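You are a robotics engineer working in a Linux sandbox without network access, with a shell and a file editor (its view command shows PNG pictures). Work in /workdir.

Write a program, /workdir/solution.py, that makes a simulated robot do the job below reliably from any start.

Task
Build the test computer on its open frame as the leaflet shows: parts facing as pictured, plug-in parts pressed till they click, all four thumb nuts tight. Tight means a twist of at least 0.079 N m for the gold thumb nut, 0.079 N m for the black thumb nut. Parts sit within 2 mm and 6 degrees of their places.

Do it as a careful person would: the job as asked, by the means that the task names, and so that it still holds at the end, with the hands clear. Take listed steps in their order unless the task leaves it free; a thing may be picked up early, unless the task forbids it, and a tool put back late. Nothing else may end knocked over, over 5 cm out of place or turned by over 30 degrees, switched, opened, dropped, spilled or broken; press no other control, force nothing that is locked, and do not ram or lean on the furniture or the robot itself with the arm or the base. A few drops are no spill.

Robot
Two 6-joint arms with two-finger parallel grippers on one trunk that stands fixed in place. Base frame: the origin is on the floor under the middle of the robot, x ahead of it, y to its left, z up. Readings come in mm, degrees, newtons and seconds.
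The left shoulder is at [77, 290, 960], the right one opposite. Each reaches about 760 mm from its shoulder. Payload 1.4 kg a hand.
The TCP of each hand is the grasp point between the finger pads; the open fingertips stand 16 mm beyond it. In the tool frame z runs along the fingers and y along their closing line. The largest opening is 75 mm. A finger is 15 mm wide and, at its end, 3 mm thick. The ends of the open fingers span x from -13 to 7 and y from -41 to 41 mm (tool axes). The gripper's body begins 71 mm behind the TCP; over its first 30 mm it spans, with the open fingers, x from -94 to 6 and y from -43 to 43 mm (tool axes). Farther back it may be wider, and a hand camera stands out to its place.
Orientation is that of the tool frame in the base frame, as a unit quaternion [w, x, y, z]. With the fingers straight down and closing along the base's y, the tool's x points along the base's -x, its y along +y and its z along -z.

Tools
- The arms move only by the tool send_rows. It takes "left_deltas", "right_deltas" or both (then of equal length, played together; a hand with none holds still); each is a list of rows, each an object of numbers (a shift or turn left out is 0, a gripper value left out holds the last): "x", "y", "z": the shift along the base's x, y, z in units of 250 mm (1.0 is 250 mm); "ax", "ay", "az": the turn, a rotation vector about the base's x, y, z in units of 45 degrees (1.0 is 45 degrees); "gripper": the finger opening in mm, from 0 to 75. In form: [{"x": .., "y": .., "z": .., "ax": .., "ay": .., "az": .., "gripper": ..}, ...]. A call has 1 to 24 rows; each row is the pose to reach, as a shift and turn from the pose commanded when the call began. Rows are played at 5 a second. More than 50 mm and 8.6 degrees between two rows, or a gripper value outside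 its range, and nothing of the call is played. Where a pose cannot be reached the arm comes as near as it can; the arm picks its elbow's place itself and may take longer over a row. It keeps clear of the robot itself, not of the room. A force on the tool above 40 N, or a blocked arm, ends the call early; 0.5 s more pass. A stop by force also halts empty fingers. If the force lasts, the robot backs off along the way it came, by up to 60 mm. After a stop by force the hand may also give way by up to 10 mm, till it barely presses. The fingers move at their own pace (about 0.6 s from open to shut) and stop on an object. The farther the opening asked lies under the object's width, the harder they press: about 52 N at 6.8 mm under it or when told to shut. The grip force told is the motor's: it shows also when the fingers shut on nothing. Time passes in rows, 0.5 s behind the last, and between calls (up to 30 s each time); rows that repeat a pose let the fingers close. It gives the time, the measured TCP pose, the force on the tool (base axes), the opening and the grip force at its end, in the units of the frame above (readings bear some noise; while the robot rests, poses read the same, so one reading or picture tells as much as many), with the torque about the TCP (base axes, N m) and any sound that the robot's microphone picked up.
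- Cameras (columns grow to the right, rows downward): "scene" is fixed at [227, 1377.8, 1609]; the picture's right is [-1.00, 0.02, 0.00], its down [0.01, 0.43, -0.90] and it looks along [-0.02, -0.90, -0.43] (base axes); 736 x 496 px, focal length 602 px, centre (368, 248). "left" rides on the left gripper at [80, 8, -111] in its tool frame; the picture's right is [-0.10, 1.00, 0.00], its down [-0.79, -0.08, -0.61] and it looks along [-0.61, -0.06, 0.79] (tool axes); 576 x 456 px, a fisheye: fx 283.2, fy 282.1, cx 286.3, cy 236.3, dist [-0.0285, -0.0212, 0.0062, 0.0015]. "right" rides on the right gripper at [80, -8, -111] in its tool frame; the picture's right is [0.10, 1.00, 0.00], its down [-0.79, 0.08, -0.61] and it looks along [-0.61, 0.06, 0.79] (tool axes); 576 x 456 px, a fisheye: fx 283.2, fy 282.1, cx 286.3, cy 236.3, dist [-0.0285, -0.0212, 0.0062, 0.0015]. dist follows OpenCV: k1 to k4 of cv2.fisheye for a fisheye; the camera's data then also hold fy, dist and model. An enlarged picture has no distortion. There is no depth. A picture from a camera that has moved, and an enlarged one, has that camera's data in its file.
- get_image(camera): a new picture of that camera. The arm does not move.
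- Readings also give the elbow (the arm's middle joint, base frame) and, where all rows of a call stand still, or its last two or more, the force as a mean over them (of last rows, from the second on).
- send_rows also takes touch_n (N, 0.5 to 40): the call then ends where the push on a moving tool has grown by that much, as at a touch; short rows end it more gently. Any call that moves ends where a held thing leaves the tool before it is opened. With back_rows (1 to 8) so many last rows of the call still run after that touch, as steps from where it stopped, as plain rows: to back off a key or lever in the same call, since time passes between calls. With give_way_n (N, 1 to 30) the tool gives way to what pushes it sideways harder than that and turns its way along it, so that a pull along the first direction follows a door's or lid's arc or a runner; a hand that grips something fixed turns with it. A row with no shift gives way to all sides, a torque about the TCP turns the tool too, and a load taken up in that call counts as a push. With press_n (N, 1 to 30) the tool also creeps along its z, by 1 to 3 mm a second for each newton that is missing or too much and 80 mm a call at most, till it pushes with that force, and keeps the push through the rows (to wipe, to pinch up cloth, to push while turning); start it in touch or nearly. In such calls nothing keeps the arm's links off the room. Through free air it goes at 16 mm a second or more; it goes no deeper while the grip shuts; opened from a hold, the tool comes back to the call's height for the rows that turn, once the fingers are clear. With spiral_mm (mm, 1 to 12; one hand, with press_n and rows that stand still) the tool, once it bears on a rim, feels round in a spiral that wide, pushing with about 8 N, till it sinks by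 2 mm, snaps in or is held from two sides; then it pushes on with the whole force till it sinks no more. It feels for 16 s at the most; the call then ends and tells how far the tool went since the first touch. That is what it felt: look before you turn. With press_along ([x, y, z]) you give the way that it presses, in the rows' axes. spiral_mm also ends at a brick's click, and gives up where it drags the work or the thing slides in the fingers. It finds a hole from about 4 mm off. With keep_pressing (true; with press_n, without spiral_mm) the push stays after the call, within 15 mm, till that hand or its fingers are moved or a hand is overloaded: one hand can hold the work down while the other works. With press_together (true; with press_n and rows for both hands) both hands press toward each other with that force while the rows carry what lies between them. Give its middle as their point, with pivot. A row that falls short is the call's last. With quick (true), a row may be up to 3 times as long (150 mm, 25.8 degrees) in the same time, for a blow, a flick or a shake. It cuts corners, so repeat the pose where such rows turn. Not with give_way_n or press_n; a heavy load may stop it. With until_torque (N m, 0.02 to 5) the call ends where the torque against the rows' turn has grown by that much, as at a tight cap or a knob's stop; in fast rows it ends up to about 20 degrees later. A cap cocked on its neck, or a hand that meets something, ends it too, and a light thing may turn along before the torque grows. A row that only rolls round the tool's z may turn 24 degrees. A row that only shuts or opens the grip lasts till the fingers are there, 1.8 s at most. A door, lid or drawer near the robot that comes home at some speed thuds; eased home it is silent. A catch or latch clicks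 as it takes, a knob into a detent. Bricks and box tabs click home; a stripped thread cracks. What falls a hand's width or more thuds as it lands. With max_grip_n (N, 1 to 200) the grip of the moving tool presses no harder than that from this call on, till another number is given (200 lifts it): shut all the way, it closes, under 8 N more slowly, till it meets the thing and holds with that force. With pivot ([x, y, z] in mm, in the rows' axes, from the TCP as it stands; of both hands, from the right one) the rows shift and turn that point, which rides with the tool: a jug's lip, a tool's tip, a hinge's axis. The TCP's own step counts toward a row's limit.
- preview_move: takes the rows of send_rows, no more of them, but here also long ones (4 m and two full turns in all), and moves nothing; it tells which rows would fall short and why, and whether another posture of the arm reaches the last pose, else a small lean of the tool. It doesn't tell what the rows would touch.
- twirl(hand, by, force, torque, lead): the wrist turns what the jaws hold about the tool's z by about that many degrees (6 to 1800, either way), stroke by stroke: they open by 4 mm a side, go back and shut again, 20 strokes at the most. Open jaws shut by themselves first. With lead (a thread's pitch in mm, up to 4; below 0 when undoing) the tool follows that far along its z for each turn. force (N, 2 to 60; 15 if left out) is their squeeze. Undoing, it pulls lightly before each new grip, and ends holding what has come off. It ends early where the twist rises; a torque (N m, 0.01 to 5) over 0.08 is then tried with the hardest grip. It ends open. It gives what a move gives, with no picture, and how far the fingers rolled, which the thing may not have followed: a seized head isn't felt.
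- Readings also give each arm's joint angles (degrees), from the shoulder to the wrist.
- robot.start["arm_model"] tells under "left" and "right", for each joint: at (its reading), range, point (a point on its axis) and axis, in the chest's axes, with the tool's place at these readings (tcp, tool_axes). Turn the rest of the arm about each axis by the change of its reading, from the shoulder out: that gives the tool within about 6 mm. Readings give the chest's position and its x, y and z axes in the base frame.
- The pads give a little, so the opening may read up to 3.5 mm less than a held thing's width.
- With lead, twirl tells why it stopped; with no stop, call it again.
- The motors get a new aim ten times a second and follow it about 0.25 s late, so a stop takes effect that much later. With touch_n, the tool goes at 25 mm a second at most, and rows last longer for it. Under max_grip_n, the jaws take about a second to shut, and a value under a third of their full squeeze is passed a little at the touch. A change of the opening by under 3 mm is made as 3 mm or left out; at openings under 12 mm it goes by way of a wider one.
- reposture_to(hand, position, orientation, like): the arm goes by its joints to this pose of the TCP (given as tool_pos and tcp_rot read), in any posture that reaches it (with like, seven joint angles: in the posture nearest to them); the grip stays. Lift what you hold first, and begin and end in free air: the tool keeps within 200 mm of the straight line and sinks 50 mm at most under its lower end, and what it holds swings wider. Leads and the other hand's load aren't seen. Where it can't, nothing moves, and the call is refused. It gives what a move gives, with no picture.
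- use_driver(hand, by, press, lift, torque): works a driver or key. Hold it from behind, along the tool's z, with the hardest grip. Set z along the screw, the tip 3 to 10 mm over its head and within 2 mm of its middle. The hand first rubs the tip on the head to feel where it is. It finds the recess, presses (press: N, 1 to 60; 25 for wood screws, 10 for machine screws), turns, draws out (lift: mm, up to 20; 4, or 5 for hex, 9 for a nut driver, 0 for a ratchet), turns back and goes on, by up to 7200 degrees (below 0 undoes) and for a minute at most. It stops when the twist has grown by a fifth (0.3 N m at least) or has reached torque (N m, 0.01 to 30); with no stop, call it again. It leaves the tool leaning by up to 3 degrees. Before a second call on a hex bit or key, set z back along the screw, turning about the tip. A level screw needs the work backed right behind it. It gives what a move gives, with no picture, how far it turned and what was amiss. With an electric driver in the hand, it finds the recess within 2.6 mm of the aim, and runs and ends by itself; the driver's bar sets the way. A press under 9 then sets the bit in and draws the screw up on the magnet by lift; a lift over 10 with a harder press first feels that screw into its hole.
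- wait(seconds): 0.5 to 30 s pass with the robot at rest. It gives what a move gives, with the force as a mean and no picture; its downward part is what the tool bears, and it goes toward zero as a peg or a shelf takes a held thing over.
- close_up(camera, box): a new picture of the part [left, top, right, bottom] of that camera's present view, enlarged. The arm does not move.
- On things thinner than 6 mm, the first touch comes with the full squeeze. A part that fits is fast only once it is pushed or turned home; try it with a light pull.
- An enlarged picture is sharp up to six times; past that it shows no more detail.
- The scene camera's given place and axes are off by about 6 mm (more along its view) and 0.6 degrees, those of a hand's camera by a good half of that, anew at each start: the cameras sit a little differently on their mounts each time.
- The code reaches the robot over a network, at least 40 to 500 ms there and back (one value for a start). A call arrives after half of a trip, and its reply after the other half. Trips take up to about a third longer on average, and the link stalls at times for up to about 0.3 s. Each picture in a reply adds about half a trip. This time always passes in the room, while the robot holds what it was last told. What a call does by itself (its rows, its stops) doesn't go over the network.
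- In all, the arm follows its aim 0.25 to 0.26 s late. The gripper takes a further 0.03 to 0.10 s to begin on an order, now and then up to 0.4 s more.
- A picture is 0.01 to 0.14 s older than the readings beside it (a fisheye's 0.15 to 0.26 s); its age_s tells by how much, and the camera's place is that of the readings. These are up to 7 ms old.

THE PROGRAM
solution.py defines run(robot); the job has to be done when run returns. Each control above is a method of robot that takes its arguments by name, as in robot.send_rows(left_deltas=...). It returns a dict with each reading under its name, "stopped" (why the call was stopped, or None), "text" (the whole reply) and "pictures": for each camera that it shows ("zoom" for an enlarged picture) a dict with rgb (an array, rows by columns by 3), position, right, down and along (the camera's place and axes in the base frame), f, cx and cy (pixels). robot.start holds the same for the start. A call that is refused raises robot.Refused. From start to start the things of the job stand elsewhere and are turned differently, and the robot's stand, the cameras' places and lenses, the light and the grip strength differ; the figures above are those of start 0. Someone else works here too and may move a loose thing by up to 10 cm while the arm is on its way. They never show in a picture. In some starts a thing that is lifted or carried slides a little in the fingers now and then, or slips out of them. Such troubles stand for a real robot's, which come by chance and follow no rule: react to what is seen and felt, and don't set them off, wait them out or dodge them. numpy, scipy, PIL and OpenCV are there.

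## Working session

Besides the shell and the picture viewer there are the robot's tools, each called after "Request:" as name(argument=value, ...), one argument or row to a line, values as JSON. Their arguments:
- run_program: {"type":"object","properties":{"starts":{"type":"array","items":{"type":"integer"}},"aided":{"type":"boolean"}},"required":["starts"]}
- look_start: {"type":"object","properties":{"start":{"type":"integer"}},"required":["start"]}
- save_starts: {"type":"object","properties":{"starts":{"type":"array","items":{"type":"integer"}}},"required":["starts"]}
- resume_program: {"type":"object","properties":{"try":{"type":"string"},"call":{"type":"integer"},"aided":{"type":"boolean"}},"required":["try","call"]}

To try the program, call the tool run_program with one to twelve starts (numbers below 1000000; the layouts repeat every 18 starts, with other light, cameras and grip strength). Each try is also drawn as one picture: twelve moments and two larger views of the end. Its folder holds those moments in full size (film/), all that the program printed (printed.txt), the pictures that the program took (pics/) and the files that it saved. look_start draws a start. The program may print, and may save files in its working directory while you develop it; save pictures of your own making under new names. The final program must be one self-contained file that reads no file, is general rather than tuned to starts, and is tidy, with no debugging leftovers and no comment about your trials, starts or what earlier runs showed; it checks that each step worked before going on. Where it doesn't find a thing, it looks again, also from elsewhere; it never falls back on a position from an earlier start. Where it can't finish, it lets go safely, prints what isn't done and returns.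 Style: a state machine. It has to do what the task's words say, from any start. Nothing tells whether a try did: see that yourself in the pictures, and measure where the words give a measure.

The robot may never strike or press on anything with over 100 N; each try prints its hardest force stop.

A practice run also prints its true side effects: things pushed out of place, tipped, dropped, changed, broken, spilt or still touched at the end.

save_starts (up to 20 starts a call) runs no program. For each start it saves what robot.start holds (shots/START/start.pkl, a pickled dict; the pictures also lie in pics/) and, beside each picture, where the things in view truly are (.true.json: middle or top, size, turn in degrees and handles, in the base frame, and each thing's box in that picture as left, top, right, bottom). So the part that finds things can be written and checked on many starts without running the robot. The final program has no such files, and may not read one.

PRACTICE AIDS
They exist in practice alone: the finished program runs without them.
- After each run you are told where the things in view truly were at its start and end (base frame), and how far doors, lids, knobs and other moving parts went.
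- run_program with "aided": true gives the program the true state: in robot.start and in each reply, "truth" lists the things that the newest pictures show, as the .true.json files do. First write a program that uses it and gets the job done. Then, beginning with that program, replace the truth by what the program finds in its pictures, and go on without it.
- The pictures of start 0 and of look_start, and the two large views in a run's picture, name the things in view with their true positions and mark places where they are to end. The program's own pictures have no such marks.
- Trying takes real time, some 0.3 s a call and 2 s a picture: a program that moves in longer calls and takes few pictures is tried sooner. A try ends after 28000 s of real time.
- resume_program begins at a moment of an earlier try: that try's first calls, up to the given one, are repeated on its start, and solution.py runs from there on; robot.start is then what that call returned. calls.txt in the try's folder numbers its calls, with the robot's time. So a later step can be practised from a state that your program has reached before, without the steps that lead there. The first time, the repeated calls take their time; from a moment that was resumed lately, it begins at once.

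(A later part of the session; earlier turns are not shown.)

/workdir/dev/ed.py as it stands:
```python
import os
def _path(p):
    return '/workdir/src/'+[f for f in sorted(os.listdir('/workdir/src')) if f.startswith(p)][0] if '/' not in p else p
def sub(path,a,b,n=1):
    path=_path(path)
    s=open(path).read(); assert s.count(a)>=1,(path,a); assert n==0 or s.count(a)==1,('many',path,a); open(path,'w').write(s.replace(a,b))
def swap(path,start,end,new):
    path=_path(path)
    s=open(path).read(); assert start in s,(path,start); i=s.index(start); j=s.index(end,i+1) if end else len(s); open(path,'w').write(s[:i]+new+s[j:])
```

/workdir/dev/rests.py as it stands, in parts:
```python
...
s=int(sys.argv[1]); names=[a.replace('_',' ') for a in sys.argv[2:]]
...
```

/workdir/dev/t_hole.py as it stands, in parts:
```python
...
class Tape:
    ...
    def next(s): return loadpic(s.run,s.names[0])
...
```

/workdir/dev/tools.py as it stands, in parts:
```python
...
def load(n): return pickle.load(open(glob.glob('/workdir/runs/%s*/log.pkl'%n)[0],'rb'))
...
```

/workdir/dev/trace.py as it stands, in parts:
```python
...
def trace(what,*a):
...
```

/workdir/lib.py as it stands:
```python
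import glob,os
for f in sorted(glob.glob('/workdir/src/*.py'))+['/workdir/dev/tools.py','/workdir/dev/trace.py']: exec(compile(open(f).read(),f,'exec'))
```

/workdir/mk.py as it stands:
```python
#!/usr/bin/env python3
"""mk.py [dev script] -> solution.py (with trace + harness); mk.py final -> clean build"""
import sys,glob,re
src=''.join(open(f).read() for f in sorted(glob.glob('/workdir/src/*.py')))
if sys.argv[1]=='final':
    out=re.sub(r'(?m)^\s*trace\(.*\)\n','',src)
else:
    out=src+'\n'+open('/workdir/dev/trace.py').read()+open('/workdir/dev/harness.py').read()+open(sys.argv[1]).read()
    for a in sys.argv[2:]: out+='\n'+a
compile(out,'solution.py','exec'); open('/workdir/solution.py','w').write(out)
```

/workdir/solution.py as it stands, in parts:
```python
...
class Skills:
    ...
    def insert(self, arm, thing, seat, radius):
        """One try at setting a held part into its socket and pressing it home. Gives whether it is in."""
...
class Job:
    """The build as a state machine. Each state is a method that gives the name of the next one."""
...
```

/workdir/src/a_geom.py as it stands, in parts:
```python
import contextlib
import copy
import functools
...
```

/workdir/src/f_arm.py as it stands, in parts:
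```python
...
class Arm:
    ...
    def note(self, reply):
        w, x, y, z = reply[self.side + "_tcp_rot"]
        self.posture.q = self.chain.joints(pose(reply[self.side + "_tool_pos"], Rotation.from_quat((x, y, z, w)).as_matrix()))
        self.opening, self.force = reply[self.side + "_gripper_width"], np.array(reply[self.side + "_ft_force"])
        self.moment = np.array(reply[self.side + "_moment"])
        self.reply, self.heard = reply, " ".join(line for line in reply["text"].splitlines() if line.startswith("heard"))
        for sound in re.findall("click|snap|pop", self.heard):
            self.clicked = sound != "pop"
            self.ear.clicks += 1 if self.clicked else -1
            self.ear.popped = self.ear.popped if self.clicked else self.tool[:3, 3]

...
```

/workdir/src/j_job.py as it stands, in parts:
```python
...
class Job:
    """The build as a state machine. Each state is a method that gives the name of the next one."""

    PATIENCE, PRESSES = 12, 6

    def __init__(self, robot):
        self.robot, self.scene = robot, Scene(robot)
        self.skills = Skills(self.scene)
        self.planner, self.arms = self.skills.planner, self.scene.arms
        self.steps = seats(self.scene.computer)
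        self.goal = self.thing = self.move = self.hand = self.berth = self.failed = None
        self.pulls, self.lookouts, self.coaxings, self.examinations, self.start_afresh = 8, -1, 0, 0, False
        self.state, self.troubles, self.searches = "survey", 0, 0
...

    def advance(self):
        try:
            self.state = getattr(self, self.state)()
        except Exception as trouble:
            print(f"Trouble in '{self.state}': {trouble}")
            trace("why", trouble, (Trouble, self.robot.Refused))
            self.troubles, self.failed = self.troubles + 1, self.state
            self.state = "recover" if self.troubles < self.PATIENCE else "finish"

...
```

```bash
cd /workdir; cat > /tmp/e.py <<'E'
exec(open('/workdir/dev/ed.py').read())
sub('f_arm','''        self.opening, self.force = reply[self.side + "_gripper_width"], np.array(reply[self.side + "_ft_force"])
        self.moment = np.array(reply[self.side + "_moment"])
''','''        self.opening, self.moment = reply[self.side + "_gripper_width"], np.array(reply[self.side + "_moment"])
''')
sub('j_job','    PATIENCE, PRESSES = 12, 6\n','    PATIENCE, PRESSES = 12, 6  # mishaps allowed for one step, presses for one fit\n    ENDURANCE = 7200.0  # seconds\n')
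sub('j_job','''    def advance(self):
        try:
''','''    def advance(self):
        if max(arm.reply["t"] for arm in self.arms) > self.ENDURANCE:
            self.state = "finish"
        try:
''')
sub('a_geom','import contextlib\n','''"""Builds the test computer on its open frame, in the order of the leaflet.

The hand cameras find each part by fitting a model of its shape, and the same fits keep the arms calibrated.
A planner chooses the grasps, regrasps and slides that bring a part to its seat; the skills carry them out.
The state machine `Job`, at the end, checks each step by sight, sound and feel before it goes on to the next.
"""
import contextlib
''')
open('/workdir/dev/trace.py','a').write('\nArm.force = property(lambda self: np.array(self.reply[self.side + "_ft_force"]), lambda self, value: None)\n')
E
python3 /tmp/e.py; grep -n "bear_down" src/*.py | cut -c1-170; grep -n "def bear_down" -A18 src/i_skills.py | cut -c1-170; cat dev/rests.py; grep -n "def contact_frame_model" -A12 src/d_models.py
```

```text
src/i_skills.py:494:    def bear_down(self, arm, thing, seat, force):
src/i_skills.py:527:            self.bear_down(arm, thing, seat, 4.0)
src/i_skills.py:562:                    self.bear_down(arm, thing, seat, force)
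494:    def bear_down(self, arm, thing, seat, force):
495-        """Presses a held part straight down where it stands."""
496-        arm.push(arm.tool, -force * UP, apply(thing.local, (0, 0, thing.shape.low[2])))
497-        trace("bear", force, *self.miss(thing, seat), arm.force, arm.heard)
498-
499-    def inside(self, thing, seat):
500-        across, heights = self.miss(thing, seat)
501-        if seat.rim < 3.0:
502-            return norm(across) < 1.2 and heights.max() < seat.rim - 0.3
503-        return norm(across) < 2.2 and heights.max() < seat.rim - min(2.0, 0.35 * seat.rim)
504-
505-    def carry_to(self, arm, thing, seat):
506-        """Brings a held part over its socket and looks at both. One that has landed on a neighbour is moved off it."""
507-        def over():
508-            return self.place(seat) @ pose((-seat.lee, 0, seat.rim + 16.0)) @ inverse(thing.local)
509-
510-        self.make_way(arm)
511-        self.go(arm, over())
512-        self.check_hold(arm)
"""every kind in every rest at a handy place: ideal execution. rests.py layout [names]"""
import sys
src=open('/workdir/dev/sim.py').read().split("if __name__")[0]; exec(src)
s=int(sys.argv[1]); names=[a.replace('_',' ') for a in sys.argv[2:]]
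job=world(s); S=job.scene
S.computer.put(job.planner.berth(),np.zeros((6,6))); job.pulls=0
B=S.bench.pose[:3,3]
for th in S.things:
    if th is not S.computer and th.name not in('mainboard',) and not any(n==th.name for n,_,_ in STORED[:8]): th.put(pose((B[0]+60+25*S.things.index(th)%7,B[1]+135,740))@th.kind.rests[0],np.zeros((6,6)))
steps=list(job.steps); done=set()
rng=np.random.default_rng(s)
for seat in steps:
    th=S.named(seat.name)[0]
    if seat.name not in done and (not names or seat.name in names) and seat.name!='mainboard':
        done.add(seat.name)
        for rest in th.kind.rests:
            spots=job.planner.free_spots(S.relief(th),0.8*th.shape.radius); spot=spots[rng.integers(len(spots))]
            keep=(S.computer.shape,S.computer.kind,list(S.things),seat.local.copy())
            th.put(pose(spot,rz(rng.uniform(0,360)))@rest,np.zeros((6,6))); job.steps=[seat]; job.state='choose'; job.coaxings=0
            others=[o for o in S.named(seat.name) if o is not th]
            for o in others: S.things.remove(o)
            t=time.time(); txt=play(job)
            print(seat.name,'up',rest[2,:3].round(1),'at',spot[:2].round(),'%.0fs'%(time.time()-t),txt.replace('\n  ',' | ').replace(seat.name,'')[:330],flush=True)
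            S.computer.shape,S.computer.kind,S.things,seat.local=keep
            for a in S.arms: a.load=None; a.goal=a.resting.copy(); a.posture.q=a.resting.copy()
    th.hand=None; th.put(S.computer.pose@seat.local,np.zeros((6,6))); job.skills.join(th,seat)
79:def contact_frame_model():
80-    solids = well(0, 0, (54, 54), (0, 7), 8, RED, BEVEL)
81-    for side in (1, -1):
82-        solids += [box((-9, 9), span(side * 38.5, 25), (0, 7), RED),
83-                   rod(0, side * STUD_SPREAD, 4.7, (-0.03, 7.03), (50, 22, 20))]
84-    return Shape(solids)
85-
86-
87-PLATE_TOP, BOARD_ON_FRAME = 10.6, (0.0, 20.0, 22.2)
88-STUDS = [(x, BOARD_ON_FRAME[1] + y) for x in (-HOLE_SPREAD, HOLE_SPREAD) for y in (-HOLE_SPREAD, HOLE_SPREAD)]
89-
90-
91-def frame_model():
```

```bash
cd /workdir; export OMP_NUM_THREADS=1; sed -i 's/def bear_down(self, arm, thing, seat, force)/def bear_down(self, arm, thing, force)/; s/self.bear_down(arm, thing, seat, /self.bear_down(arm, thing, /; s/trace("bear", force, \*self.miss(thing, seat), arm.force, arm.heard)/trace("bear", force, thing.pose[:3, 3], arm.force, arm.heard)/' src/i_skills.py; grep -n "bear_down" dev/*.py | head -3; grep -n '"t"\|'"'t'" dev/sim.py | head -3; (timeout 170 python3 dev/rests.py 0 contact_frame processor heat_sink button > /tmp/r1.txt 2>&1 &); timeout 170 python3 dev/rests.py 0 power_module memory gold_nut drive > /tmp/r2.txt 2>&1; sleep 1; cut -c1-260 /tmp/r1.txt /tmp/r2.txt
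```

```text
dev/y3.py:9:    K.bear_down(A,thing,S.computer.pose@seat.local,5.0); K.ease(A)
dev/y3.py:21:    K.bear_down(A,thing,S.computer.pose@local,3.0); K.sight_in(A,thing,S.computer.pose@local); print(rel(K,thing,local)); save(robot,K)
processor up [0. 0. 1.] at [590. 140.] 3s  | (32): pick w40 l-15/43 SEAT l-15/44 gap5
processor up [ 0.  0. -1.] at [ 590. -320.] 6s  | (53): pick w40 r15/51 over r-30/66 -> w5 l-65/144 over l58/97 -> w5 r63/95 over r81/141 -> w40 l-31/78 SEAT l0/88 gap5
contact frame up [0. 0. 1.] at [ 430. -320.] 6s  | (19): pick w18 r30/140 SEAT r30/53 gap5
contact frame up [-1.  0.  0.] at [ 430. -320.] 12s  | (21): pick w7 r-15/117 over r38/85 -> w18 l60/104 SEAT l0/93 gap7
contact frame up [ 0.  0. -1.] at [610. 140.] 14s  | (44): pick w54 l30/66 over l77/132 -> w54 r-59/90 SEAT r45/55 gap5
heat sink up [0. 0. 1.] at [ 520. -320.] 5s  | (23): pick w20 r45/123 SEAT r45/48 gap3 13N prod l0/104o0=39N
heat sink up [0. 1. 0.] at [ 520. -320.] 9s  | (26): pick w20 r15/85 down@404,-324 l90 r15/121  | (12): pick w20 l75/65 SEAT l-15/97 gap7 39N prod l0/104o0=39N
heat sink up [ 0.  0. -1.] at [590.  30.] 8s  | (62): pick w20 l30/47 down@410,417 l111 l-39/113  | (20): pick w20 l-30/79 down@410,420 l21 l39/120  | (3): pick w20 l0/95 SEAT l0/104 gap7 39N prod l0/104o0=39N
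button up [0. 0. 1.] at [460.  10.] 1s  | (4): pick w16 l15/68 SEAT l15/105 gap7 34N prod l0/89o0=36N
button up [ 0. -1.  0.] at [530.  10.] 10s  | (44): pick w16 r30/59 down@394,5 l111 r9/79  | (20): pick w16 l45/130 down@460,360 l21 l-24/82  | (3): pick w16 l0/93 SEAT l0/87 gap7 36N prod l0/89o0=36N
button up [ 0.  0. -1.] at [530.  10.] 6s  | (29): pick w16 r45/94 down@404,-324 l111 r-24/78  | (12): pick w16 l75/63 SEAT l-15/71 gap7 37N prod l0/89o0=36N
gold nut up [0. 0. 1.] at [ 520. -320.] 20s  | (17): pick w14 r0/72 [choose 9s] down@400,10 l0 r0/74  | (3): pick w14 l0/77 SEAT l0/117 gap7 stroke240 tilt0
gold nut up [-1.   0.2  0. ] at [470. 310.] 18s [choose 8s]  | (28): pick w14 l4/79 down@400,10 l21 l70/95  | (3): pick w14 l0/77 SEAT l0/117 gap7 stroke240 tilt0
gold nut up [ 0.  0. -1.] at [ 400. -320.] 21s [choose 10s]  | (33): pick w14 r75/153 [choose 8s] down@403,12 l111 r7/70  | (13): pick w14 l60/80 SEAT l-30/83 gap7 stroke240 tilt0
power module up [0. 0. 1.] at [ 410. -330.] 2s  | (10): pick w8 r30/135 SEAT r30/66 gap7 19N prod l5/86o0=34N
power module up [ 0. -1.  0.] at [ 560. -120.] 9s  | drag  [-5. 45.] o0 r-15/71  | (20): pick w50 r16/46 over r66/124 -> w8 l51/92 SEAT l0/78 gap7 34N prod l5/86o0=34N
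power module up [0. 1. 0.] at [590.  40.] 7s  | drag  [-20.  35.] o0 l30/52  | (36): pick w50 l30/50 over l-19/74 -> w8 r66/119 SEAT r30/66 gap7 19N prod l5/86o0=34N
memory up [-1.  0.  0.] at [630. 130.] 13s  | (36): pick w33 l30/37 over l58/121 -> w7 r43/108 SEAT r30/71 gap7 14N prod l0/98o46=41N
memory up [1. 0. 0.] at [ 740. -110.] 47s  | drag  [-23.  -6.] o0 r61/48  | drag  [ -2. -39.] o0 r61/38  | drag  [-12.  -3.] o0 r45/52  | drag  [  7. -37.] o0 r45/51  | drag  [  0. -25.] o0 r45/57  | drag  [ -5. -50.] o0 r45/44  | drag  [-20. -30.] o0 r30/49  
memory up [ 0.  0. -1.] at [620. 190.] 17s [choose 8s]  | (29): pick w7 l-30/40 over l71/121 -> w7 r-60/89 SEAT r30/51 gap7 17N prod l0/98o46=41N
```

```bash
cd /workdir; pkill -f rests.py; export OMP_NUM_THREADS=1; ./mk.py final; python3 /tmp/lint.py; mkdir -p old/ctx32f; cp src/*.py old/ctx32f/; cp solution.py old/ctx32f/final.txt; cat > /tmp/smoke.py <<'E'
import pickle,glob,sys
sys.path.insert(0,'/workdir')
import solution as s
class R:
    class Refused(Exception): pass
    start=pickle.load(open(sorted(glob.glob('/workdir/shots/*/start.pkl'))[0],'rb'))
job=s.Job(R()); print(job.state,[a.reply['t'] for a in job.arms])
E
python3 /tmp/smoke.py; grep -n "bear_down" solution.py; sed -n 1,8p solution.py
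```

```text
unused def run 3944
attrs never read set()
undefined set()
3947 145
survey [0.0, 0.0]
3352:    def bear_down(self, arm, thing, force):
3384:            self.bear_down(arm, thing, 4.0)
3417:                    self.bear_down(arm, thing, force)
"""Builds the test computer on its open frame, in the order of the leaflet.

The hand cameras find each part by fitting a model of its shape, and the same fits keep the arms calibrated.
A planner chooses the grasps, regrasps and slides that bring a part to its seat; the skills carry them out.
The state machine `Job`, at the end, checks each step by sight, sound and feel before it goes on to the next.
"""
import contextlib
import copy
```

```bash
cd /workdir; grep -n "\.note(\|\.reply *=\|self.reply," solution.py | cut -c1-160; grep -n "robot\.[a-z_]*(" solution.py | cut -c1-140; grep -n '"t"\|'"'t'" dev/trace.py dev/harness.py | cut -c1-160
```

```text
1345:        self.note(robot.start)
1365:        self.reply, self.heard = reply, " ".join(line for line in reply["text"].splitlines() if line.startswith("heard"))
1412:            self.note(self.robot.send_rows(**{self.side + "_deltas": rows}, **options))
1431:        self.note(self.robot.reposture_to(hand=self.side, position=tool[:3, 3].tolist(), orientation=[w, x, y, z]))
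1568:            self.note(self.robot.send_rows(**{self.side + "_deltas": [{"gripper": float(np.clip(opening, 0, 75))}] * 2}))
1375:                picture = self.robot.get_image(camera=self.side)["pictures"][self.side]
1377:                picture = self.robot.close_up(camera=self.side, box=[float(edge) for edge in box])["pictures"]["zoom"]
1412:            self.note(self.robot.send_rows(**{self.side + "_deltas": rows}, **options))
1431:        self.note(self.robot.reposture_to(hand=self.side, position=tool[:3, 3].tolist(), orientation=[w, x, y, z]))
1568:            self.note(self.robot.send_rows(**{self.side + "_deltas": [{"gripper": float(np.clip(opening, 0, 75))}] * 2}))
dev/harness.py:8:            s.n+=1; r=f(**k); s.t=r.get('t',s.t); s.text=r.get('text','')
dev/harness.py:70:    print('END calls',robot.n,'t',robot.t,'real %.0f cpu %.0f'%(time.time()-t0,time.process_time()))
dev/harness.py:87:        if 't' in robot.start and t: d=abs(robot.start['t']-t[0])
```

```bash
cd /workdir; sed -i 's/arm.reply\["t"\]/arm.reply.get("t", 0.0)/' src/j_job.py; ./mk.py final; grep -n ENDURANCE solution.py; cp src/*.py old/ctx32f/; cp solution.py old/ctx32f/final.txt; md5sum solution.py
```

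```text
3654:    ENDURANCE = 7200.0  # seconds
3667:        if max(arm.reply.get("t", 0.0) for arm in self.arms) > self.ENDURANCE:
90a1f624988938c950d7f5f9f6475ad1  solution.py
```

Request:
run_program(
  starts=[160,162,163,164,165,166,167,170,171,172,176,177],
)

```text
start 160: the program ran to its end; ended at 2504 s after 1057 calls; force stops 2, the hardest at 41 N; side effects: none; picture: runs/069_start160/film.png
truly, at the start (base frame, mm): open test frame middle [627.0, 91.0, 756.0], turned 85.0 degrees; bare mainboard middle [615.0, 345.0, 776.0], turned -90.0 degrees; desktop processor middle [470.0, 405.0, 758.0], turned -79.0 degrees; contact frame middle [469.0, 314.0, 759.0], turned -92.0 degrees; gold thumb nut middle [402.0, 403.0, 747.0], turned 125.0 degrees; black thumb nut middle [436.0, -32.0, 747.0], turned -83.0 degrees; purple memory module middle [449.0, -160.0, 760.0], turned -90.0 degrees; gold thumb nut middle [419.0, 83.0, 747.0], turned -63.0 degrees; black thumb nut middle [435.0, 49.0, 747.0], turned 5.0 degrees; purple memory module middle [490.0, -160.0, 760.0], turned -90.0 degrees; chipset heat sink middle [473.0, 75.0, 749.0], turned -76.0 degrees; start button module middle [421.0, 215.0, 748.0], turned -110.0 degrees; plug-in power module middle [470.0, -277.0, 763.0], turned -90.0 degrees; tower cooler middle [649.0, -130.0, 797.0], turned -90.0 degrees; cooler fan middle [552.0, -130.0, 784.0], turned -90.0 degrees; slim graphics card middle [615.0, -280.0, 783.0], turned -90.0 degrees
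truly, at the end (base frame, mm): open test frame middle [477.0, 104.0, 756.0], turned 86.0 degrees; bare mainboard middle [475.0, 84.0, 777.0], turned 86.0 degrees; contact frame middle [459.0, 97.0, 772.0], turned 86.0 degrees; gold thumb nut middle [558.0, 156.0, 770.0], turned 126.0 degrees; purple memory module middle [519.0, 81.0, 781.0], turned 87.0 degrees; gold thumb nut middle [548.0, 1.0, 770.0], turned -32.0 degrees; black thumb nut middle [457.0, 55.0, 783.0], turned 8.0 degrees; purple memory module middle [538.0, 80.0, 781.0], turned 86.0 degrees; chipset heat sink middle [485.0, 30.0, 774.0], turned -93.0 degrees; start button module middle [545.0, 198.0, 762.0], turned 177.0 degrees; plug-in power module middle [484.0, 159.0, 784.0], turned 86.0 degrees; tower cooler middle [476.0, 96.0, 824.0], turned 86.0 degrees; cooler fan middle [494.0, 95.0, 840.0], turned 86.0 degrees; slim graphics card middle [454.0, 2.0, 804.0], turned 86.0 degrees; test drive middle [448.0, 207.0, 803.0], turned 87.0 degrees; yellow power lead middle [628.0, -470.0, 743.0]
Trouble in 'tighten': the fingers have slipped off the gold nut
Trouble in 'tighten': the fingers have slipped off the gold nut
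Trouble in 'check': the contact frame does not sit right
Trouble in 'pick': the fingers shut to 37 mm on the fan

start 162: the program ran to its end; ended at 2298 s after 1015 calls; force stops 1, the hardest at 41 N; side effects: none; picture: runs/069_start162/film.png
truly, at the start (base frame, mm): open test frame middle [518.0, 145.0, 756.0], turned -87.0 degrees; bare mainboard middle [565.0, 395.0, 776.0], turned -90.0 degrees; desktop processor middle [410.0, 455.0, 758.0], turned -95.0 degrees; contact frame middle [436.0, 363.0, 757.0], turned -90.0 degrees; gold thumb nut middle [363.0, 226.0, 747.0], turned -22.0 degrees; black thumb nut middle [397.0, -7.0, 747.0], turned 172.0 degrees; purple memory module middle [399.0, -110.0, 760.0], turned -90.0 degrees; gold thumb nut middle [361.0, -50.0, 747.0], turned 178.0 degrees; black thumb nut middle [647.0, 142.0, 747.0], turned -165.0 degrees; purple memory module middle [440.0, -110.0, 760.0], turned -90.0 degrees; chipset heat sink middle [366.0, 99.0, 749.0], turned 111.0 degrees; start button module middle [358.0, 32.0, 748.0], turned 87.0 degrees; plug-in power module middle [420.0, -227.0, 763.0], turned -90.0 degrees; tower cooler middle [720.0, -120.0, 767.0], turned 80.0 degrees; cooler fan middle [432.0, -299.0, 755.0], turned -7.0 degrees; slim graphics card middle [565.0, -230.0, 783.0], turned -90.0 degrees
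truly, at the end (base frame, mm): open test frame middle [456.0, 125.0, 756.0], turned -90.0 degrees; bare mainboard middle [457.0, 145.0, 777.0], turned -90.0 degrees; contact frame middle [472.0, 132.0, 772.0], turned -90.0 degrees; gold thumb nut middle [378.0, 223.0, 770.0], turned -31.0 degrees; purple memory module middle [413.0, 145.0, 781.0], turned -90.0 degrees; gold thumb nut middle [379.0, 67.0, 770.0], turned -121.0 degrees; purple memory module middle [394.0, 145.0, 781.0], turned -90.0 degrees; chipset heat sink middle [444.0, 198.0, 774.0], turned 0.0 degrees; start button module middle [395.0, 26.0, 762.0], turned 180.0 degrees; plug-in power module middle [453.0, 69.0, 784.0], turned -90.0 degrees; tower cooler middle [457.0, 133.0, 824.0], turned -90.0 degrees; cooler fan middle [439.0, 133.0, 840.0], turned -90.0 degrees; slim graphics card middle [472.0, 228.0, 804.0], turned -90.0 degrees; test drive middle [492.0, 24.0, 803.0], turned -90.0 degrees; yellow power lead middle [578.0, -420.0, 743.0]; yellow power plug middle [671.0, -448.0, 745.0], turned -90.0 degrees

start 163: the program ran to its end; ended at 2133 s after 863 calls; force stops 2, the hardest at 42 N; side effects: none; picture: runs/069_start163/film.png
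truly, at the start (base frame, mm): open test frame middle [545.0, 135.0, 756.0], turned -90.0 degrees; bare mainboard middle [565.0, 395.0, 776.0], turned -90.0 degrees; desktop processor middle [418.0, 459.0, 758.0], turned -86.0 degrees; contact frame middle [418.0, 364.0, 759.0], turned -89.0 degrees; gold thumb nut middle [385.0, 123.0, 747.0], turned 5.0 degrees; black thumb nut middle [358.0, 394.0, 747.0], turned 42.0 degrees; purple memory module middle [399.0, -110.0, 760.0], turned -90.0 degrees; gold thumb nut middle [414.0, 247.0, 747.0], turned 67.0 degrees; black thumb nut middle [711.0, 175.0, 747.0], turned -87.0 degrees; purple memory module middle [440.0, -110.0, 760.0], turned -90.0 degrees; chipset heat sink middle [502.0, 280.0, 749.0], turned 0.0 degrees; start button module middle [404.0, 59.0, 748.0], turned 116.0 degrees; plug-in power module middle [420.0, -227.0, 763.0], turned -90.0 degrees; tower cooler middle [635.0, -135.0, 774.0], turned 156.0 degrees; cooler fan middle [502.0, -80.0, 784.0], turned -90.0 degrees; slim graphics card middle [565.0, -230.0, 783.0], turned -90.0 degrees
truly, at the end (base frame, mm): open test frame middle [447.0, 153.0, 756.0], turned -93.0 degrees; bare mainboard middle [449.0, 173.0, 777.0], turned -93.0 degrees; contact frame middle [464.0, 159.0, 772.0], turned -94.0 degrees; gold thumb nut middle [366.0, 100.0, 770.0], turned -134.0 degrees; black thumb nut middle [466.0, 202.0, 783.0], turned 9.0 degrees; purple memory module middle [405.0, 175.0, 781.0], turned -93.0 degrees; gold thumb nut middle [375.0, 255.0, 770.0], turned 19.0 degrees; black thumb nut middle [461.0, 118.0, 783.0], turned -54.0 degrees; purple memory module middle [386.0, 176.0, 781.0], turned -93.0 degrees; chipset heat sink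 middle [439.0, 226.0, 774.0], turned -94.0 degrees; start button module middle [379.0, 58.0, 762.0], turned 176.0 degrees; plug-in power module middle [440.0, 97.0, 784.0], turned -93.0 degrees; tower cooler middle [448.0, 160.0, 824.0], turned -93.0 degrees; cooler fan middle [430.0, 161.0, 840.0], turned -93.0 degrees; slim graphics card middle [470.0, 255.0, 804.0], turned -93.0 degrees; test drive middle [476.0, 50.0, 803.0], turned -94.0 degrees

start 164: the program ran to its end; ended at 2856 s after 1237 calls; force stops 1, the hardest at 43 N; side effects: none; picture: runs/069_start164/film.png
truly, at the start (base frame, mm): open test frame middle [622.0, 2.0, 756.0], turned -107.0 degrees; bare mainboard middle [615.0, 245.0, 776.0], turned -90.0 degrees; desktop processor middle [465.0, 305.0, 758.0], turned -90.0 degrees; contact frame middle [465.0, 215.0, 759.0], turned -90.0 degrees; gold thumb nut middle [474.0, 399.0, 747.0], turned 77.0 degrees; purple memory module middle [449.0, -260.0, 760.0], turned -90.0 degrees; gold thumb nut middle [433.0, -66.0, 747.0], turned -87.0 degrees; black thumb nut middle [409.0, 111.0, 747.0], turned 18.0 degrees; purple memory module middle [490.0, -260.0, 760.0], turned -90.0 degrees; chipset heat sink middle [461.0, -30.0, 749.0], turned 79.0 degrees; start button module middle [434.0, 31.0, 748.0], turned -67.0 degrees; plug-in power module middle [470.0, -377.0, 763.0], turned -90.0 degrees; tower cooler middle [480.0, -462.0, 767.0], turned -88.0 degrees; cooler fan middle [552.0, -230.0, 784.0], turned -90.0 degrees; slim graphics card middle [615.0, -380.0, 783.0], turned -90.0 degrees; test drive middle [595.0, -323.0, 794.0], turned -90.0 degrees
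truly, at the end (base frame, mm): open test frame middle [491.0, 4.0, 756.0], turned -90.0 degrees; bare mainboard middle [491.0, 25.0, 777.0], turned -90.0 degrees; contact frame middle [507.0, 13.0, 772.0], turned -89.0 degrees; gold thumb nut middle [413.0, -54.0, 770.0], turned 22.0 degrees; black thumb nut middle [507.0, -29.0, 783.0], turned 159.0 degrees; purple memory module middle [428.0, 25.0, 781.0], turned -90.0 degrees; gold thumb nut middle [412.0, 102.0, 770.0], turned 117.0 degrees; purple memory module middle [447.0, 25.0, 781.0], turned -90.0 degrees; chipset heat sink middle [478.0, 78.0, 774.0], turned -180.0 degrees; start button module middle [429.0, -95.0, 762.0], turned -180.0 degrees; plug-in power module middle [488.0, -51.0, 784.0], turned -90.0 degrees; tower cooler middle [491.0, 13.0, 824.0], turned -89.0 degrees; cooler fan middle [473.0, 13.0, 840.0], turned -89.0 degrees; slim graphics card middle [507.0, 108.0, 804.0], turned -90.0 degrees; test drive middle [526.0, -96.0, 803.0], turned -89.0 degrees; yellow power lead middle [628.0, -570.0, 743.0]
Trouble in 'drag': the left arm was stopped: stopped in row 18 (left hand): the arm was blocked; the commanded pose is now the measured one
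Trouble in 'deliver': the black nut does not catch its thread
Trouble in 'tighten': the fingers have slipped off the black nut

start 165: the program ran to its end; ended at 2413 s after 1008 calls; force stops 1, the hardest at 41 N; side effects: none; picture: runs/069_start165/film.png
truly, at the start (base frame, mm): open test frame middle [595.0, 135.0, 756.0], turned -90.0 degrees; bare mainboard middle [615.0, 395.0, 776.0], turned -90.0 degrees; desktop processor middle [465.0, 455.0, 758.0], turned -90.0 degrees; contact frame middle [482.0, 361.0, 758.0], turned -87.0 degrees; gold thumb nut middle [419.0, 259.0, 747.0], turned -172.0 degrees; black thumb nut middle [475.0, 539.0, 747.0], turned -17.0 degrees; purple memory module middle [449.0, -110.0, 760.0], turned -90.0 degrees; gold thumb nut middle [407.0, 345.0, 747.0], turned 113.0 degrees; black thumb nut middle [456.0, 192.0, 747.0], turned -5.0 degrees; purple memory module middle [490.0, -110.0, 760.0], turned -90.0 degrees; chipset heat sink middle [456.0, 107.0, 749.0], turned -180.0 degrees; start button module middle [748.0, 275.0, 748.0], turned -97.0 degrees; plug-in power module middle [470.0, -227.0, 763.0], turned -90.0 degrees; tower cooler middle [547.0, -327.0, 767.0], turned 19.0 degrees; cooler fan middle [397.0, -178.0, 754.0], turned 84.0 degrees; slim graphics card middle [615.0, -230.0, 783.0], turned -90.0 degrees
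truly, at the end (base frame, mm): open test frame middle [504.0, 159.0, 756.0], turned -91.0 degrees; bare mainboard middle [505.0, 179.0, 777.0], turned -91.0 degrees; contact frame middle [521.0, 167.0, 772.0], turned -90.0 degrees; gold thumb nut middle [426.0, 101.0, 770.0], turned 139.0 degrees; purple memory module middle [461.0, 179.0, 781.0], turned -91.0 degrees; gold thumb nut middle [427.0, 257.0, 770.0], turned 70.0 degrees; purple memory module middle [442.0, 180.0, 781.0], turned -91.0 degrees; chipset heat sink middle [493.0, 232.0, 774.0], turned -1.0 degrees; start button module middle [441.0, 60.0, 762.0], turned -1.0 degrees; plug-in power module middle [500.0, 103.0, 784.0], turned -91.0 degrees; tower cooler middle [505.0, 167.0, 824.0], turned -90.0 degrees; cooler fan middle [487.0, 167.0, 840.0], turned -90.0 degrees; slim graphics card middle [522.0, 262.0, 804.0], turned -91.0 degrees; test drive middle [538.0, 57.0, 803.0], turned -91.0 degrees; yellow power lead middle [628.0, -420.0, 743.0]

start 166: the program ran to its end; ended at 1861 s after 820 calls; force stops 1, the hardest at 40 N; side effects: none; picture: runs/069_start166/film.png
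truly, at the start (base frame, mm): open test frame middle [456.0, 22.0, 756.0], turned -89.0 degrees; bare mainboard middle [515.0, 295.0, 776.0], turned -90.0 degrees; desktop processor middle [365.0, 355.0, 758.0], turned -90.0 degrees; contact frame middle [371.0, 266.0, 759.0], turned -92.0 degrees; black thumb nut middle [309.0, 239.0, 747.0], turned 68.0 degrees; purple memory module middle [349.0, -210.0, 760.0], turned -90.0 degrees; gold thumb nut middle [316.0, 162.0, 747.0], turned -166.0 degrees; black thumb nut middle [300.0, -47.0, 747.0], turned -15.0 degrees; purple memory module middle [390.0, -210.0, 760.0], turned -90.0 degrees; chipset heat sink middle [324.0, -89.0, 749.0], turned 57.0 degrees; start button module middle [623.0, 2.0, 748.0], turned 107.0 degrees; plug-in power module middle [370.0, -327.0, 763.0], turned -90.0 degrees; tower cooler middle [547.0, -393.0, 769.0], turned 98.0 degrees; cooler fan middle [335.0, -436.0, 752.0], turned 166.0 degrees; slim graphics card middle [515.0, -330.0, 783.0], turned -90.0 degrees; test drive middle [495.0, -273.0, 794.0], turned -90.0 degrees
truly, at the end (base frame, mm): open test frame middle [456.0, 22.0, 756.0], turned -89.0 degrees; bare mainboard middle [456.0, 41.0, 777.0], turned -89.0 degrees; contact frame middle [473.0, 29.0, 772.0], turned -89.0 degrees; gold thumb nut middle [379.0, -38.0, 770.0], turned 91.0 degrees; black thumb nut middle [473.0, -13.0, 783.0], turned 152.0 degrees; purple memory module middle [393.0, 40.0, 781.0], turned -89.0 degrees; gold thumb nut middle [377.0, 118.0, 770.0], turned 167.0 degrees; black thumb nut middle [472.0, 71.0, 783.0], turned 76.0 degrees; purple memory module middle [412.0, 40.0, 781.0], turned -89.0 degrees; chipset heat sink middle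 [443.0, 94.0, 774.0], turned 91.0 degrees; start button module middle [396.0, -79.0, 762.0], turned -179.0 degrees; plug-in power module middle [454.0, -35.0, 784.0], turned -89.0 degrees; tower cooler middle [457.0, 29.0, 824.0], turned -89.0 degrees; cooler fan middle [439.0, 28.0, 840.0], turned -89.0 degrees; slim graphics card middle [471.0, 125.0, 804.0], turned -89.0 degrees; test drive middle [493.0, -79.0, 803.0], turned -89.0 degrees

start 167: the program ran to its end; ended at 2270 s after 904 calls; force stops 1, the hardest at 43 N; side effects: none; picture: runs/069_start167/film.png
truly, at the start (base frame, mm): open test frame middle [621.0, 75.0, 756.0], turned -96.0 degrees; bare mainboard middle [615.0, 345.0, 776.0], turned -90.0 degrees; desktop processor middle [465.0, 405.0, 758.0], turned -90.0 degrees; contact frame middle [465.0, 310.0, 759.0], turned -90.0 degrees; gold thumb nut middle [390.0, -74.0, 747.0], turned -19.0 degrees; black thumb nut middle [449.0, 171.0, 747.0], turned -129.0 degrees; purple memory module middle [449.0, -160.0, 760.0], turned -90.0 degrees; gold thumb nut middle [527.0, 230.0, 747.0], turned 111.0 degrees; black thumb nut middle [429.0, 69.0, 747.0], turned 93.0 degrees; purple memory module middle [490.0, -160.0, 760.0], turned -90.0 degrees; chipset heat sink middle [432.0, 13.0, 749.0], turned 159.0 degrees; start button module middle [522.0, -359.0, 748.0], turned -139.0 degrees; plug-in power module middle [470.0, -277.0, 763.0], turned -90.0 degrees; tower cooler middle [728.0, -193.0, 770.0], turned 167.0 degrees; cooler fan middle [552.0, -130.0, 784.0], turned -90.0 degrees; slim graphics card middle [615.0, -280.0, 783.0], turned -90.0 degrees
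truly, at the end (base frame, mm): open test frame middle [477.0, 103.0, 756.0], turned -85.0 degrees; bare mainboard middle [475.0, 123.0, 777.0], turned -85.0 degrees; contact frame middle [492.0, 112.0, 772.0], turned -85.0 degrees; gold thumb nut middle [403.0, 39.0, 770.0], turned -2.0 degrees; black thumb nut middle [489.0, 154.0, 783.0], turned 29.0 degrees; purple memory module middle [431.0, 119.0, 781.0], turned -85.0 degrees; gold thumb nut middle [391.0, 194.0, 770.0], turned 85.0 degrees; purple memory module middle [413.0, 117.0, 781.0], turned -85.0 degrees; chipset heat sink middle [458.0, 174.0, 774.0], turned -175.0 degrees; start button module middle [423.0, -1.0, 762.0], turned 5.0 degrees; plug-in power module middle [477.0, 47.0, 784.0], turned -85.0 degrees; tower cooler middle [477.0, 111.0, 824.0], turned -85.0 degrees; cooler fan middle [458.0, 109.0, 840.0], turned -85.0 degrees; slim graphics card middle [484.0, 207.0, 804.0], turned -85.0 degrees; test drive middle [520.0, 5.0, 803.0], turned -85.0 degrees; yellow power lead middle [628.0, -470.0, 743.0]

start 170: the program ran to its end; ended at 2158 s after 894 calls; force stops 1, the hardest at 41 N; side effects: none; picture: runs/069_start170/film.png
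truly, at the start (base frame, mm): open test frame middle [586.0, -5.0, 756.0], turned -90.0 degrees; bare mainboard middle [615.0, 245.0, 776.0], turned -90.0 degrees; desktop processor middle [465.0, 305.0, 758.0], turned -90.0 degrees; contact frame middle [465.0, 210.0, 759.0], turned -90.0 degrees; gold thumb nut middle [420.0, 29.0, 747.0], turned -152.0 degrees; black thumb nut middle [435.0, -71.0, 747.0], turned 46.0 degrees; purple memory module middle [449.0, -260.0, 760.0], turned -90.0 degrees; gold thumb nut middle [748.0, 117.0, 747.0], turned -153.0 degrees; black thumb nut middle [735.0, 46.0, 747.0], turned -90.0 degrees; purple memory module middle [490.0, -260.0, 760.0], turned -90.0 degrees; chipset heat sink middle [396.0, -382.0, 749.0], turned 22.0 degrees; start button module middle [425.0, -13.0, 748.0], turned -114.0 degrees; plug-in power module middle [470.0, -377.0, 763.0], turned -90.0 degrees; tower cooler middle [451.0, -472.0, 767.0], turned -77.0 degrees; cooler fan middle [552.0, -230.0, 784.0], turned -90.0 degrees; slim graphics card middle [615.0, -380.0, 783.0], turned -90.0 degrees
truly, at the end (base frame, mm): open test frame middle [484.0, 4.0, 756.0], turned -88.0 degrees; bare mainboard middle [484.0, 24.0, 777.0], turned -88.0 degrees; contact frame middle [500.0, 13.0, 772.0], turned -88.0 degrees; gold thumb nut middle [403.0, 99.0, 770.0], turned -157.0 degrees; black thumb nut middle [499.0, 54.0, 783.0], turned 168.0 degrees; purple memory module middle [440.0, 22.0, 781.0], turned -88.0 degrees; gold thumb nut middle [408.0, -57.0, 770.0], turned 175.0 degrees; black thumb nut middle [502.0, -30.0, 783.0], turned -93.0 degrees; purple memory module middle [421.0, 21.0, 781.0], turned -88.0 degrees; chipset heat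 sink middle [469.0, 76.0, 774.0], turned 92.0 degrees; start button module middle [426.0, -97.0, 762.0], turned 2.0 degrees; plug-in power module middle [483.0, -52.0, 784.0], turned -88.0 degrees; tower cooler middle [485.0, 12.0, 824.0], turned -88.0 degrees; cooler fan middle [467.0, 11.0, 840.0], turned -88.0 degrees; slim graphics card middle [497.0, 108.0, 804.0], turned -88.0 degrees; test drive middle [523.0, -96.0, 803.0], turned -88.0 degrees

start 171: the program ran to its end; ended at 2884 s after 1233 calls; force stops 2, the hardest at 40 N; side effects: none; picture: runs/069_start171/film.png
truly, at the start (base frame, mm): open test frame middle [605.0, 68.0, 756.0], turned -170.0 degrees; bare mainboard middle [613.0, 293.0, 776.0], turned -90.0 degrees; desktop processor middle [465.0, 355.0, 758.0], turned -90.0 degrees; contact frame middle [477.0, 257.0, 759.0], turned -90.0 degrees; gold thumb nut middle [412.0, 437.0, 747.0], turned -103.0 degrees; black thumb nut middle [565.0, 429.0, 747.0], turned 11.0 degrees; purple memory module middle [449.0, -210.0, 760.0], turned -90.0 degrees; gold thumb nut middle [408.0, -77.0, 747.0], turned -28.0 degrees; black thumb nut middle [402.0, -146.0, 747.0], turned 163.0 degrees; purple memory module middle [490.0, -210.0, 760.0], turned -90.0 degrees; chipset heat sink middle [431.0, -5.0, 749.0], turned -138.0 degrees; start button module middle [423.0, 52.0, 748.0], turned 74.0 degrees; plug-in power module middle [470.0, -327.0, 763.0], turned -90.0 degrees; tower cooler middle [705.0, -130.0, 770.0], turned 50.0 degrees; cooler fan middle [712.0, -278.0, 756.0], turned -9.0 degrees; slim graphics card middle [615.0, -330.0, 783.0], turned -90.0 degrees
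truly, at the end (base frame, mm): open test frame middle [497.0, 74.0, 756.0], turned 176.0 degrees; bare mainboard middle [517.0, 72.0, 777.0], turned 176.0 degrees; desktop processor middle [504.0, 57.0, 768.0], turned 176.0 degrees; contact frame middle [504.0, 57.0, 772.0], turned 176.0 degrees; gold thumb nut middle [600.0, 145.0, 770.0], turned -86.0 degrees; black thumb nut middle [546.0, 54.0, 783.0], turned -24.0 degrees; purple memory module middle [522.0, 135.0, 781.0], turned 176.0 degrees; gold thumb nut middle [444.0, 156.0, 770.0], turned -23.0 degrees; black thumb nut middle [462.0, 60.0, 783.0], turned -156.0 degrees; purple memory module middle [520.0, 116.0, 781.0], turned 176.0 degrees; chipset heat sink middle [571.0, 81.0, 774.0], turned -94.0 degrees; start button module middle [402.0, 143.0, 762.0], turned -94.0 degrees; plug-in power module middle [442.0, 81.0, 784.0], turned 176.0 degrees; tower cooler middle [505.0, 72.0, 824.0], turned 176.0 degrees; cooler fan middle [507.0, 91.0, 840.0], turned 175.0 degrees; slim graphics card middle [599.0, 50.0, 804.0], turned 176.0 degrees
Trouble in 'pick': the fingers do not get round the button
Trouble in 'hand_over': the fingers shut to 48 mm on the cooler

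start 172: the program ran to its end; ended at 2824 s after 1198 calls; force stops 1, the hardest at 41 N; side effects: none; picture: runs/069_start172/film.png
truly, at the start (base frame, mm): open test frame middle [507.0, 146.0, 756.0], turned -88.0 degrees; bare mainboard middle [515.0, 395.0, 776.0], turned -90.0 degrees; desktop processor middle [365.0, 455.0, 758.0], turned -90.0 degrees; contact frame middle [365.0, 360.0, 759.0], turned -90.0 degrees; gold thumb nut middle [434.0, 0.0, 747.0], turned -12.0 degrees; black thumb nut middle [321.0, 263.0, 747.0], turned -99.0 degrees; purple memory module middle [349.0, -110.0, 760.0], turned -90.0 degrees; gold thumb nut middle [364.0, 230.0, 747.0], turned -158.0 degrees; black thumb nut middle [362.0, 23.0, 747.0], turned 85.0 degrees; purple memory module middle [390.0, -110.0, 760.0], turned -90.0 degrees; chipset heat sink middle [312.0, 23.0, 749.0], turned -159.0 degrees; start button module middle [341.0, 128.0, 748.0], turned -52.0 degrees; plug-in power module middle [370.0, -227.0, 763.0], turned -90.0 degrees; tower cooler middle [577.0, -315.0, 767.0], turned 15.0 degrees; cooler fan middle [507.0, -39.0, 784.0], turned -54.0 degrees; slim graphics card middle [515.0, -230.0, 783.0], turned -90.0 degrees
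truly, at the end (base frame, mm): open test frame middle [448.0, 142.0, 756.0], turned -93.0 degrees; bare mainboard middle [449.0, 162.0, 777.0], turned -93.0 degrees; contact frame middle [464.0, 148.0, 772.0], turned -93.0 degrees; gold thumb nut middle [367.0, 88.0, 771.0], turned -17.0 degrees; purple memory module middle [405.0, 164.0, 781.0], turned -93.0 degrees; gold thumb nut middle [375.0, 244.0, 770.0], turned -150.0 degrees; purple memory module middle [386.0, 165.0, 781.0], turned -93.0 degrees; chipset heat sink middle [439.0, 215.0, 774.0], turned -3.0 degrees; start button module middle [380.0, 47.0, 762.0], turned 177.0 degrees; plug-in power module middle [441.0, 87.0, 784.0], turned -93.0 degrees; tower cooler middle [449.0, 150.0, 824.0], turned -93.0 degrees; cooler fan middle [431.0, 151.0, 840.0], turned -93.0 degrees; slim graphics card middle [470.0, 244.0, 804.0], turned -93.0 degrees; test drive middle [477.0, 40.0, 803.0], turned -93.0 degrees; yellow power lead middle [528.0, -420.0, 743.0]; yellow power plug middle [621.0, -448.0, 745.0], turned -90.0 degrees
Trouble in 'check': the contact frame does not sit right
Trouble in 'check': the contact frame does not sit right
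Trouble in 'check': the contact frame does not sit right
Trouble in 'check': the contact frame does not sit right
Trouble in 'deliver': the left arm was stopped: stopped in row 7 (left hand): the held thing left the tool; the commanded pose is now the measured one
Trouble in 'pick': the fingers do not get round the memory

start 176: the program ran to its end; ended at 2148 s after 879 calls; force stops 2, the hardest at 46 N; side effects: none; picture: runs/069_start176/film.png
truly, at the start (base frame, mm): open test frame middle [569.0, 193.0, 756.0], turned -82.0 degrees; bare mainboard middle [565.0, 445.0, 776.0], turned -90.0 degrees; desktop processor middle [415.0, 505.0, 758.0], turned -90.0 degrees; contact frame middle [434.0, 413.0, 758.0], turned -90.0 degrees; gold thumb nut middle [429.0, 165.0, 747.0], turned 103.0 degrees; black thumb nut middle [356.0, 302.0, 747.0], turned -62.0 degrees; purple memory module middle [399.0, -60.0, 760.0], turned -90.0 degrees; gold thumb nut middle [429.0, 293.0, 747.0], turned -28.0 degrees; black thumb nut middle [368.0, 234.0, 747.0], turned 177.0 degrees; purple memory module middle [440.0, -60.0, 760.0], turned -90.0 degrees; chipset heat sink middle [420.0, 208.0, 749.0], turned -167.0 degrees; start button module middle [358.0, 185.0, 748.0], turned 137.0 degrees; plug-in power module middle [420.0, -177.0, 763.0], turned -90.0 degrees; tower cooler middle [659.0, -8.0, 771.0], turned -82.0 degrees; cooler fan middle [572.0, -60.0, 784.0], turned -102.0 degrees; slim graphics card middle [565.0, -180.0, 783.0], turned -90.0 degrees
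truly, at the end (base frame, mm): open test frame middle [454.0, 194.0, 756.0], turned -89.0 degrees; bare mainboard middle [455.0, 215.0, 777.0], turned -89.0 degrees; contact frame middle [470.0, 203.0, 772.0], turned -89.0 degrees; gold thumb nut middle [377.0, 135.0, 770.0], turned 162.0 degrees; purple memory module middle [411.0, 214.0, 781.0], turned -89.0 degrees; gold thumb nut middle [375.0, 291.0, 770.0], turned -9.0 degrees; purple memory module middle [392.0, 214.0, 781.0], turned -89.0 degrees; chipset heat sink middle [441.0, 268.0, 774.0], turned 1.0 degrees; start button module middle [394.0, 95.0, 762.0], turned 91.0 degrees; plug-in power module middle [452.0, 139.0, 784.0], turned -90.0 degrees; tower cooler middle [455.0, 203.0, 824.0], turned -90.0 degrees; cooler fan middle [437.0, 203.0, 840.0], turned -90.0 degrees; slim graphics card middle [469.0, 299.0, 804.0], turned -89.0 degrees; test drive middle [491.0, 94.0, 803.0], turned -89.0 degrees; yellow power lead middle [578.0, -370.0, 743.0]; yellow power plug middle [671.0, -398.0, 745.0], turned -90.0 degrees
Trouble in 'pick': the fingers do not get round the fan

start 177: the program ran to its end; ended at 3200 s after 1165 calls; force stops 1, the hardest at 43 N; side effects: none; picture: runs/069_start177/film.png
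truly, at the start (base frame, mm): open test frame middle [565.0, 42.0, 756.0], turned -83.0 degrees; bare mainboard middle [565.0, 295.0, 776.0], turned -90.0 degrees; desktop processor middle [415.0, 355.0, 758.0], turned -90.0 degrees; contact frame middle [415.0, 260.0, 759.0], turned -90.0 degrees; gold thumb nut middle [390.0, 88.0, 747.0], turned 122.0 degrees; black thumb nut middle [410.0, 138.0, 747.0], turned 46.0 degrees; purple memory module middle [399.0, -210.0, 760.0], turned -90.0 degrees; gold thumb nut middle [350.0, 191.0, 747.0], turned 159.0 degrees; black thumb nut middle [555.0, -111.0, 747.0], turned -166.0 degrees; purple memory module middle [440.0, -210.0, 760.0], turned -90.0 degrees; chipset heat sink middle [406.0, 24.0, 749.0], turned 64.0 degrees; start button module middle [680.0, -193.0, 748.0], turned 33.0 degrees; plug-in power module middle [420.0, -327.0, 763.0], turned -90.0 degrees; tower cooler middle [599.0, -180.0, 797.0], turned -90.0 degrees; cooler fan middle [791.0, -180.0, 752.0], turned -145.0 degrees; slim graphics card middle [565.0, -330.0, 783.0], turned -90.0 degrees
truly, at the end (base frame, mm): open test frame middle [431.0, 58.0, 756.0], turned -87.0 degrees; bare mainboard middle [431.0, 78.0, 777.0], turned -88.0 degrees; contact frame middle [447.0, 67.0, 772.0], turned -88.0 degrees; gold thumb nut middle [356.0, -3.0, 770.0], turned -13.0 degrees; black thumb nut middle [445.0, 109.0, 783.0], turned 120.0 degrees; purple memory module middle [368.0, 76.0, 781.0], turned -88.0 degrees; gold thumb nut middle [349.0, 152.0, 771.0], turned -179.0 degrees; black thumb nut middle [449.0, 25.0, 783.0], turned -88.0 degrees; purple memory module middle [387.0, 76.0, 781.0], turned -88.0 degrees; chipset heat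 sink middle [415.0, 131.0, 774.0], turned 93.0 degrees; start button module middle [374.0, -44.0, 762.0], turned -178.0 degrees; plug-in power module middle [430.0, 3.0, 784.0], turned -87.0 degrees; tower cooler middle [431.0, 66.0, 824.0], turned -88.0 degrees; cooler fan middle [413.0, 66.0, 840.0], turned -88.0 degrees; slim graphics card middle [443.0, 162.0, 804.0], turned -88.0 degrees; test drive middle [471.0, -41.0, 803.0], turned -87.0 degrees
Trouble in 'deliver': the right arm was stopped: stopped in row 7 (right hand): the held thing left the tool; the commanded pose is now the measured one
```

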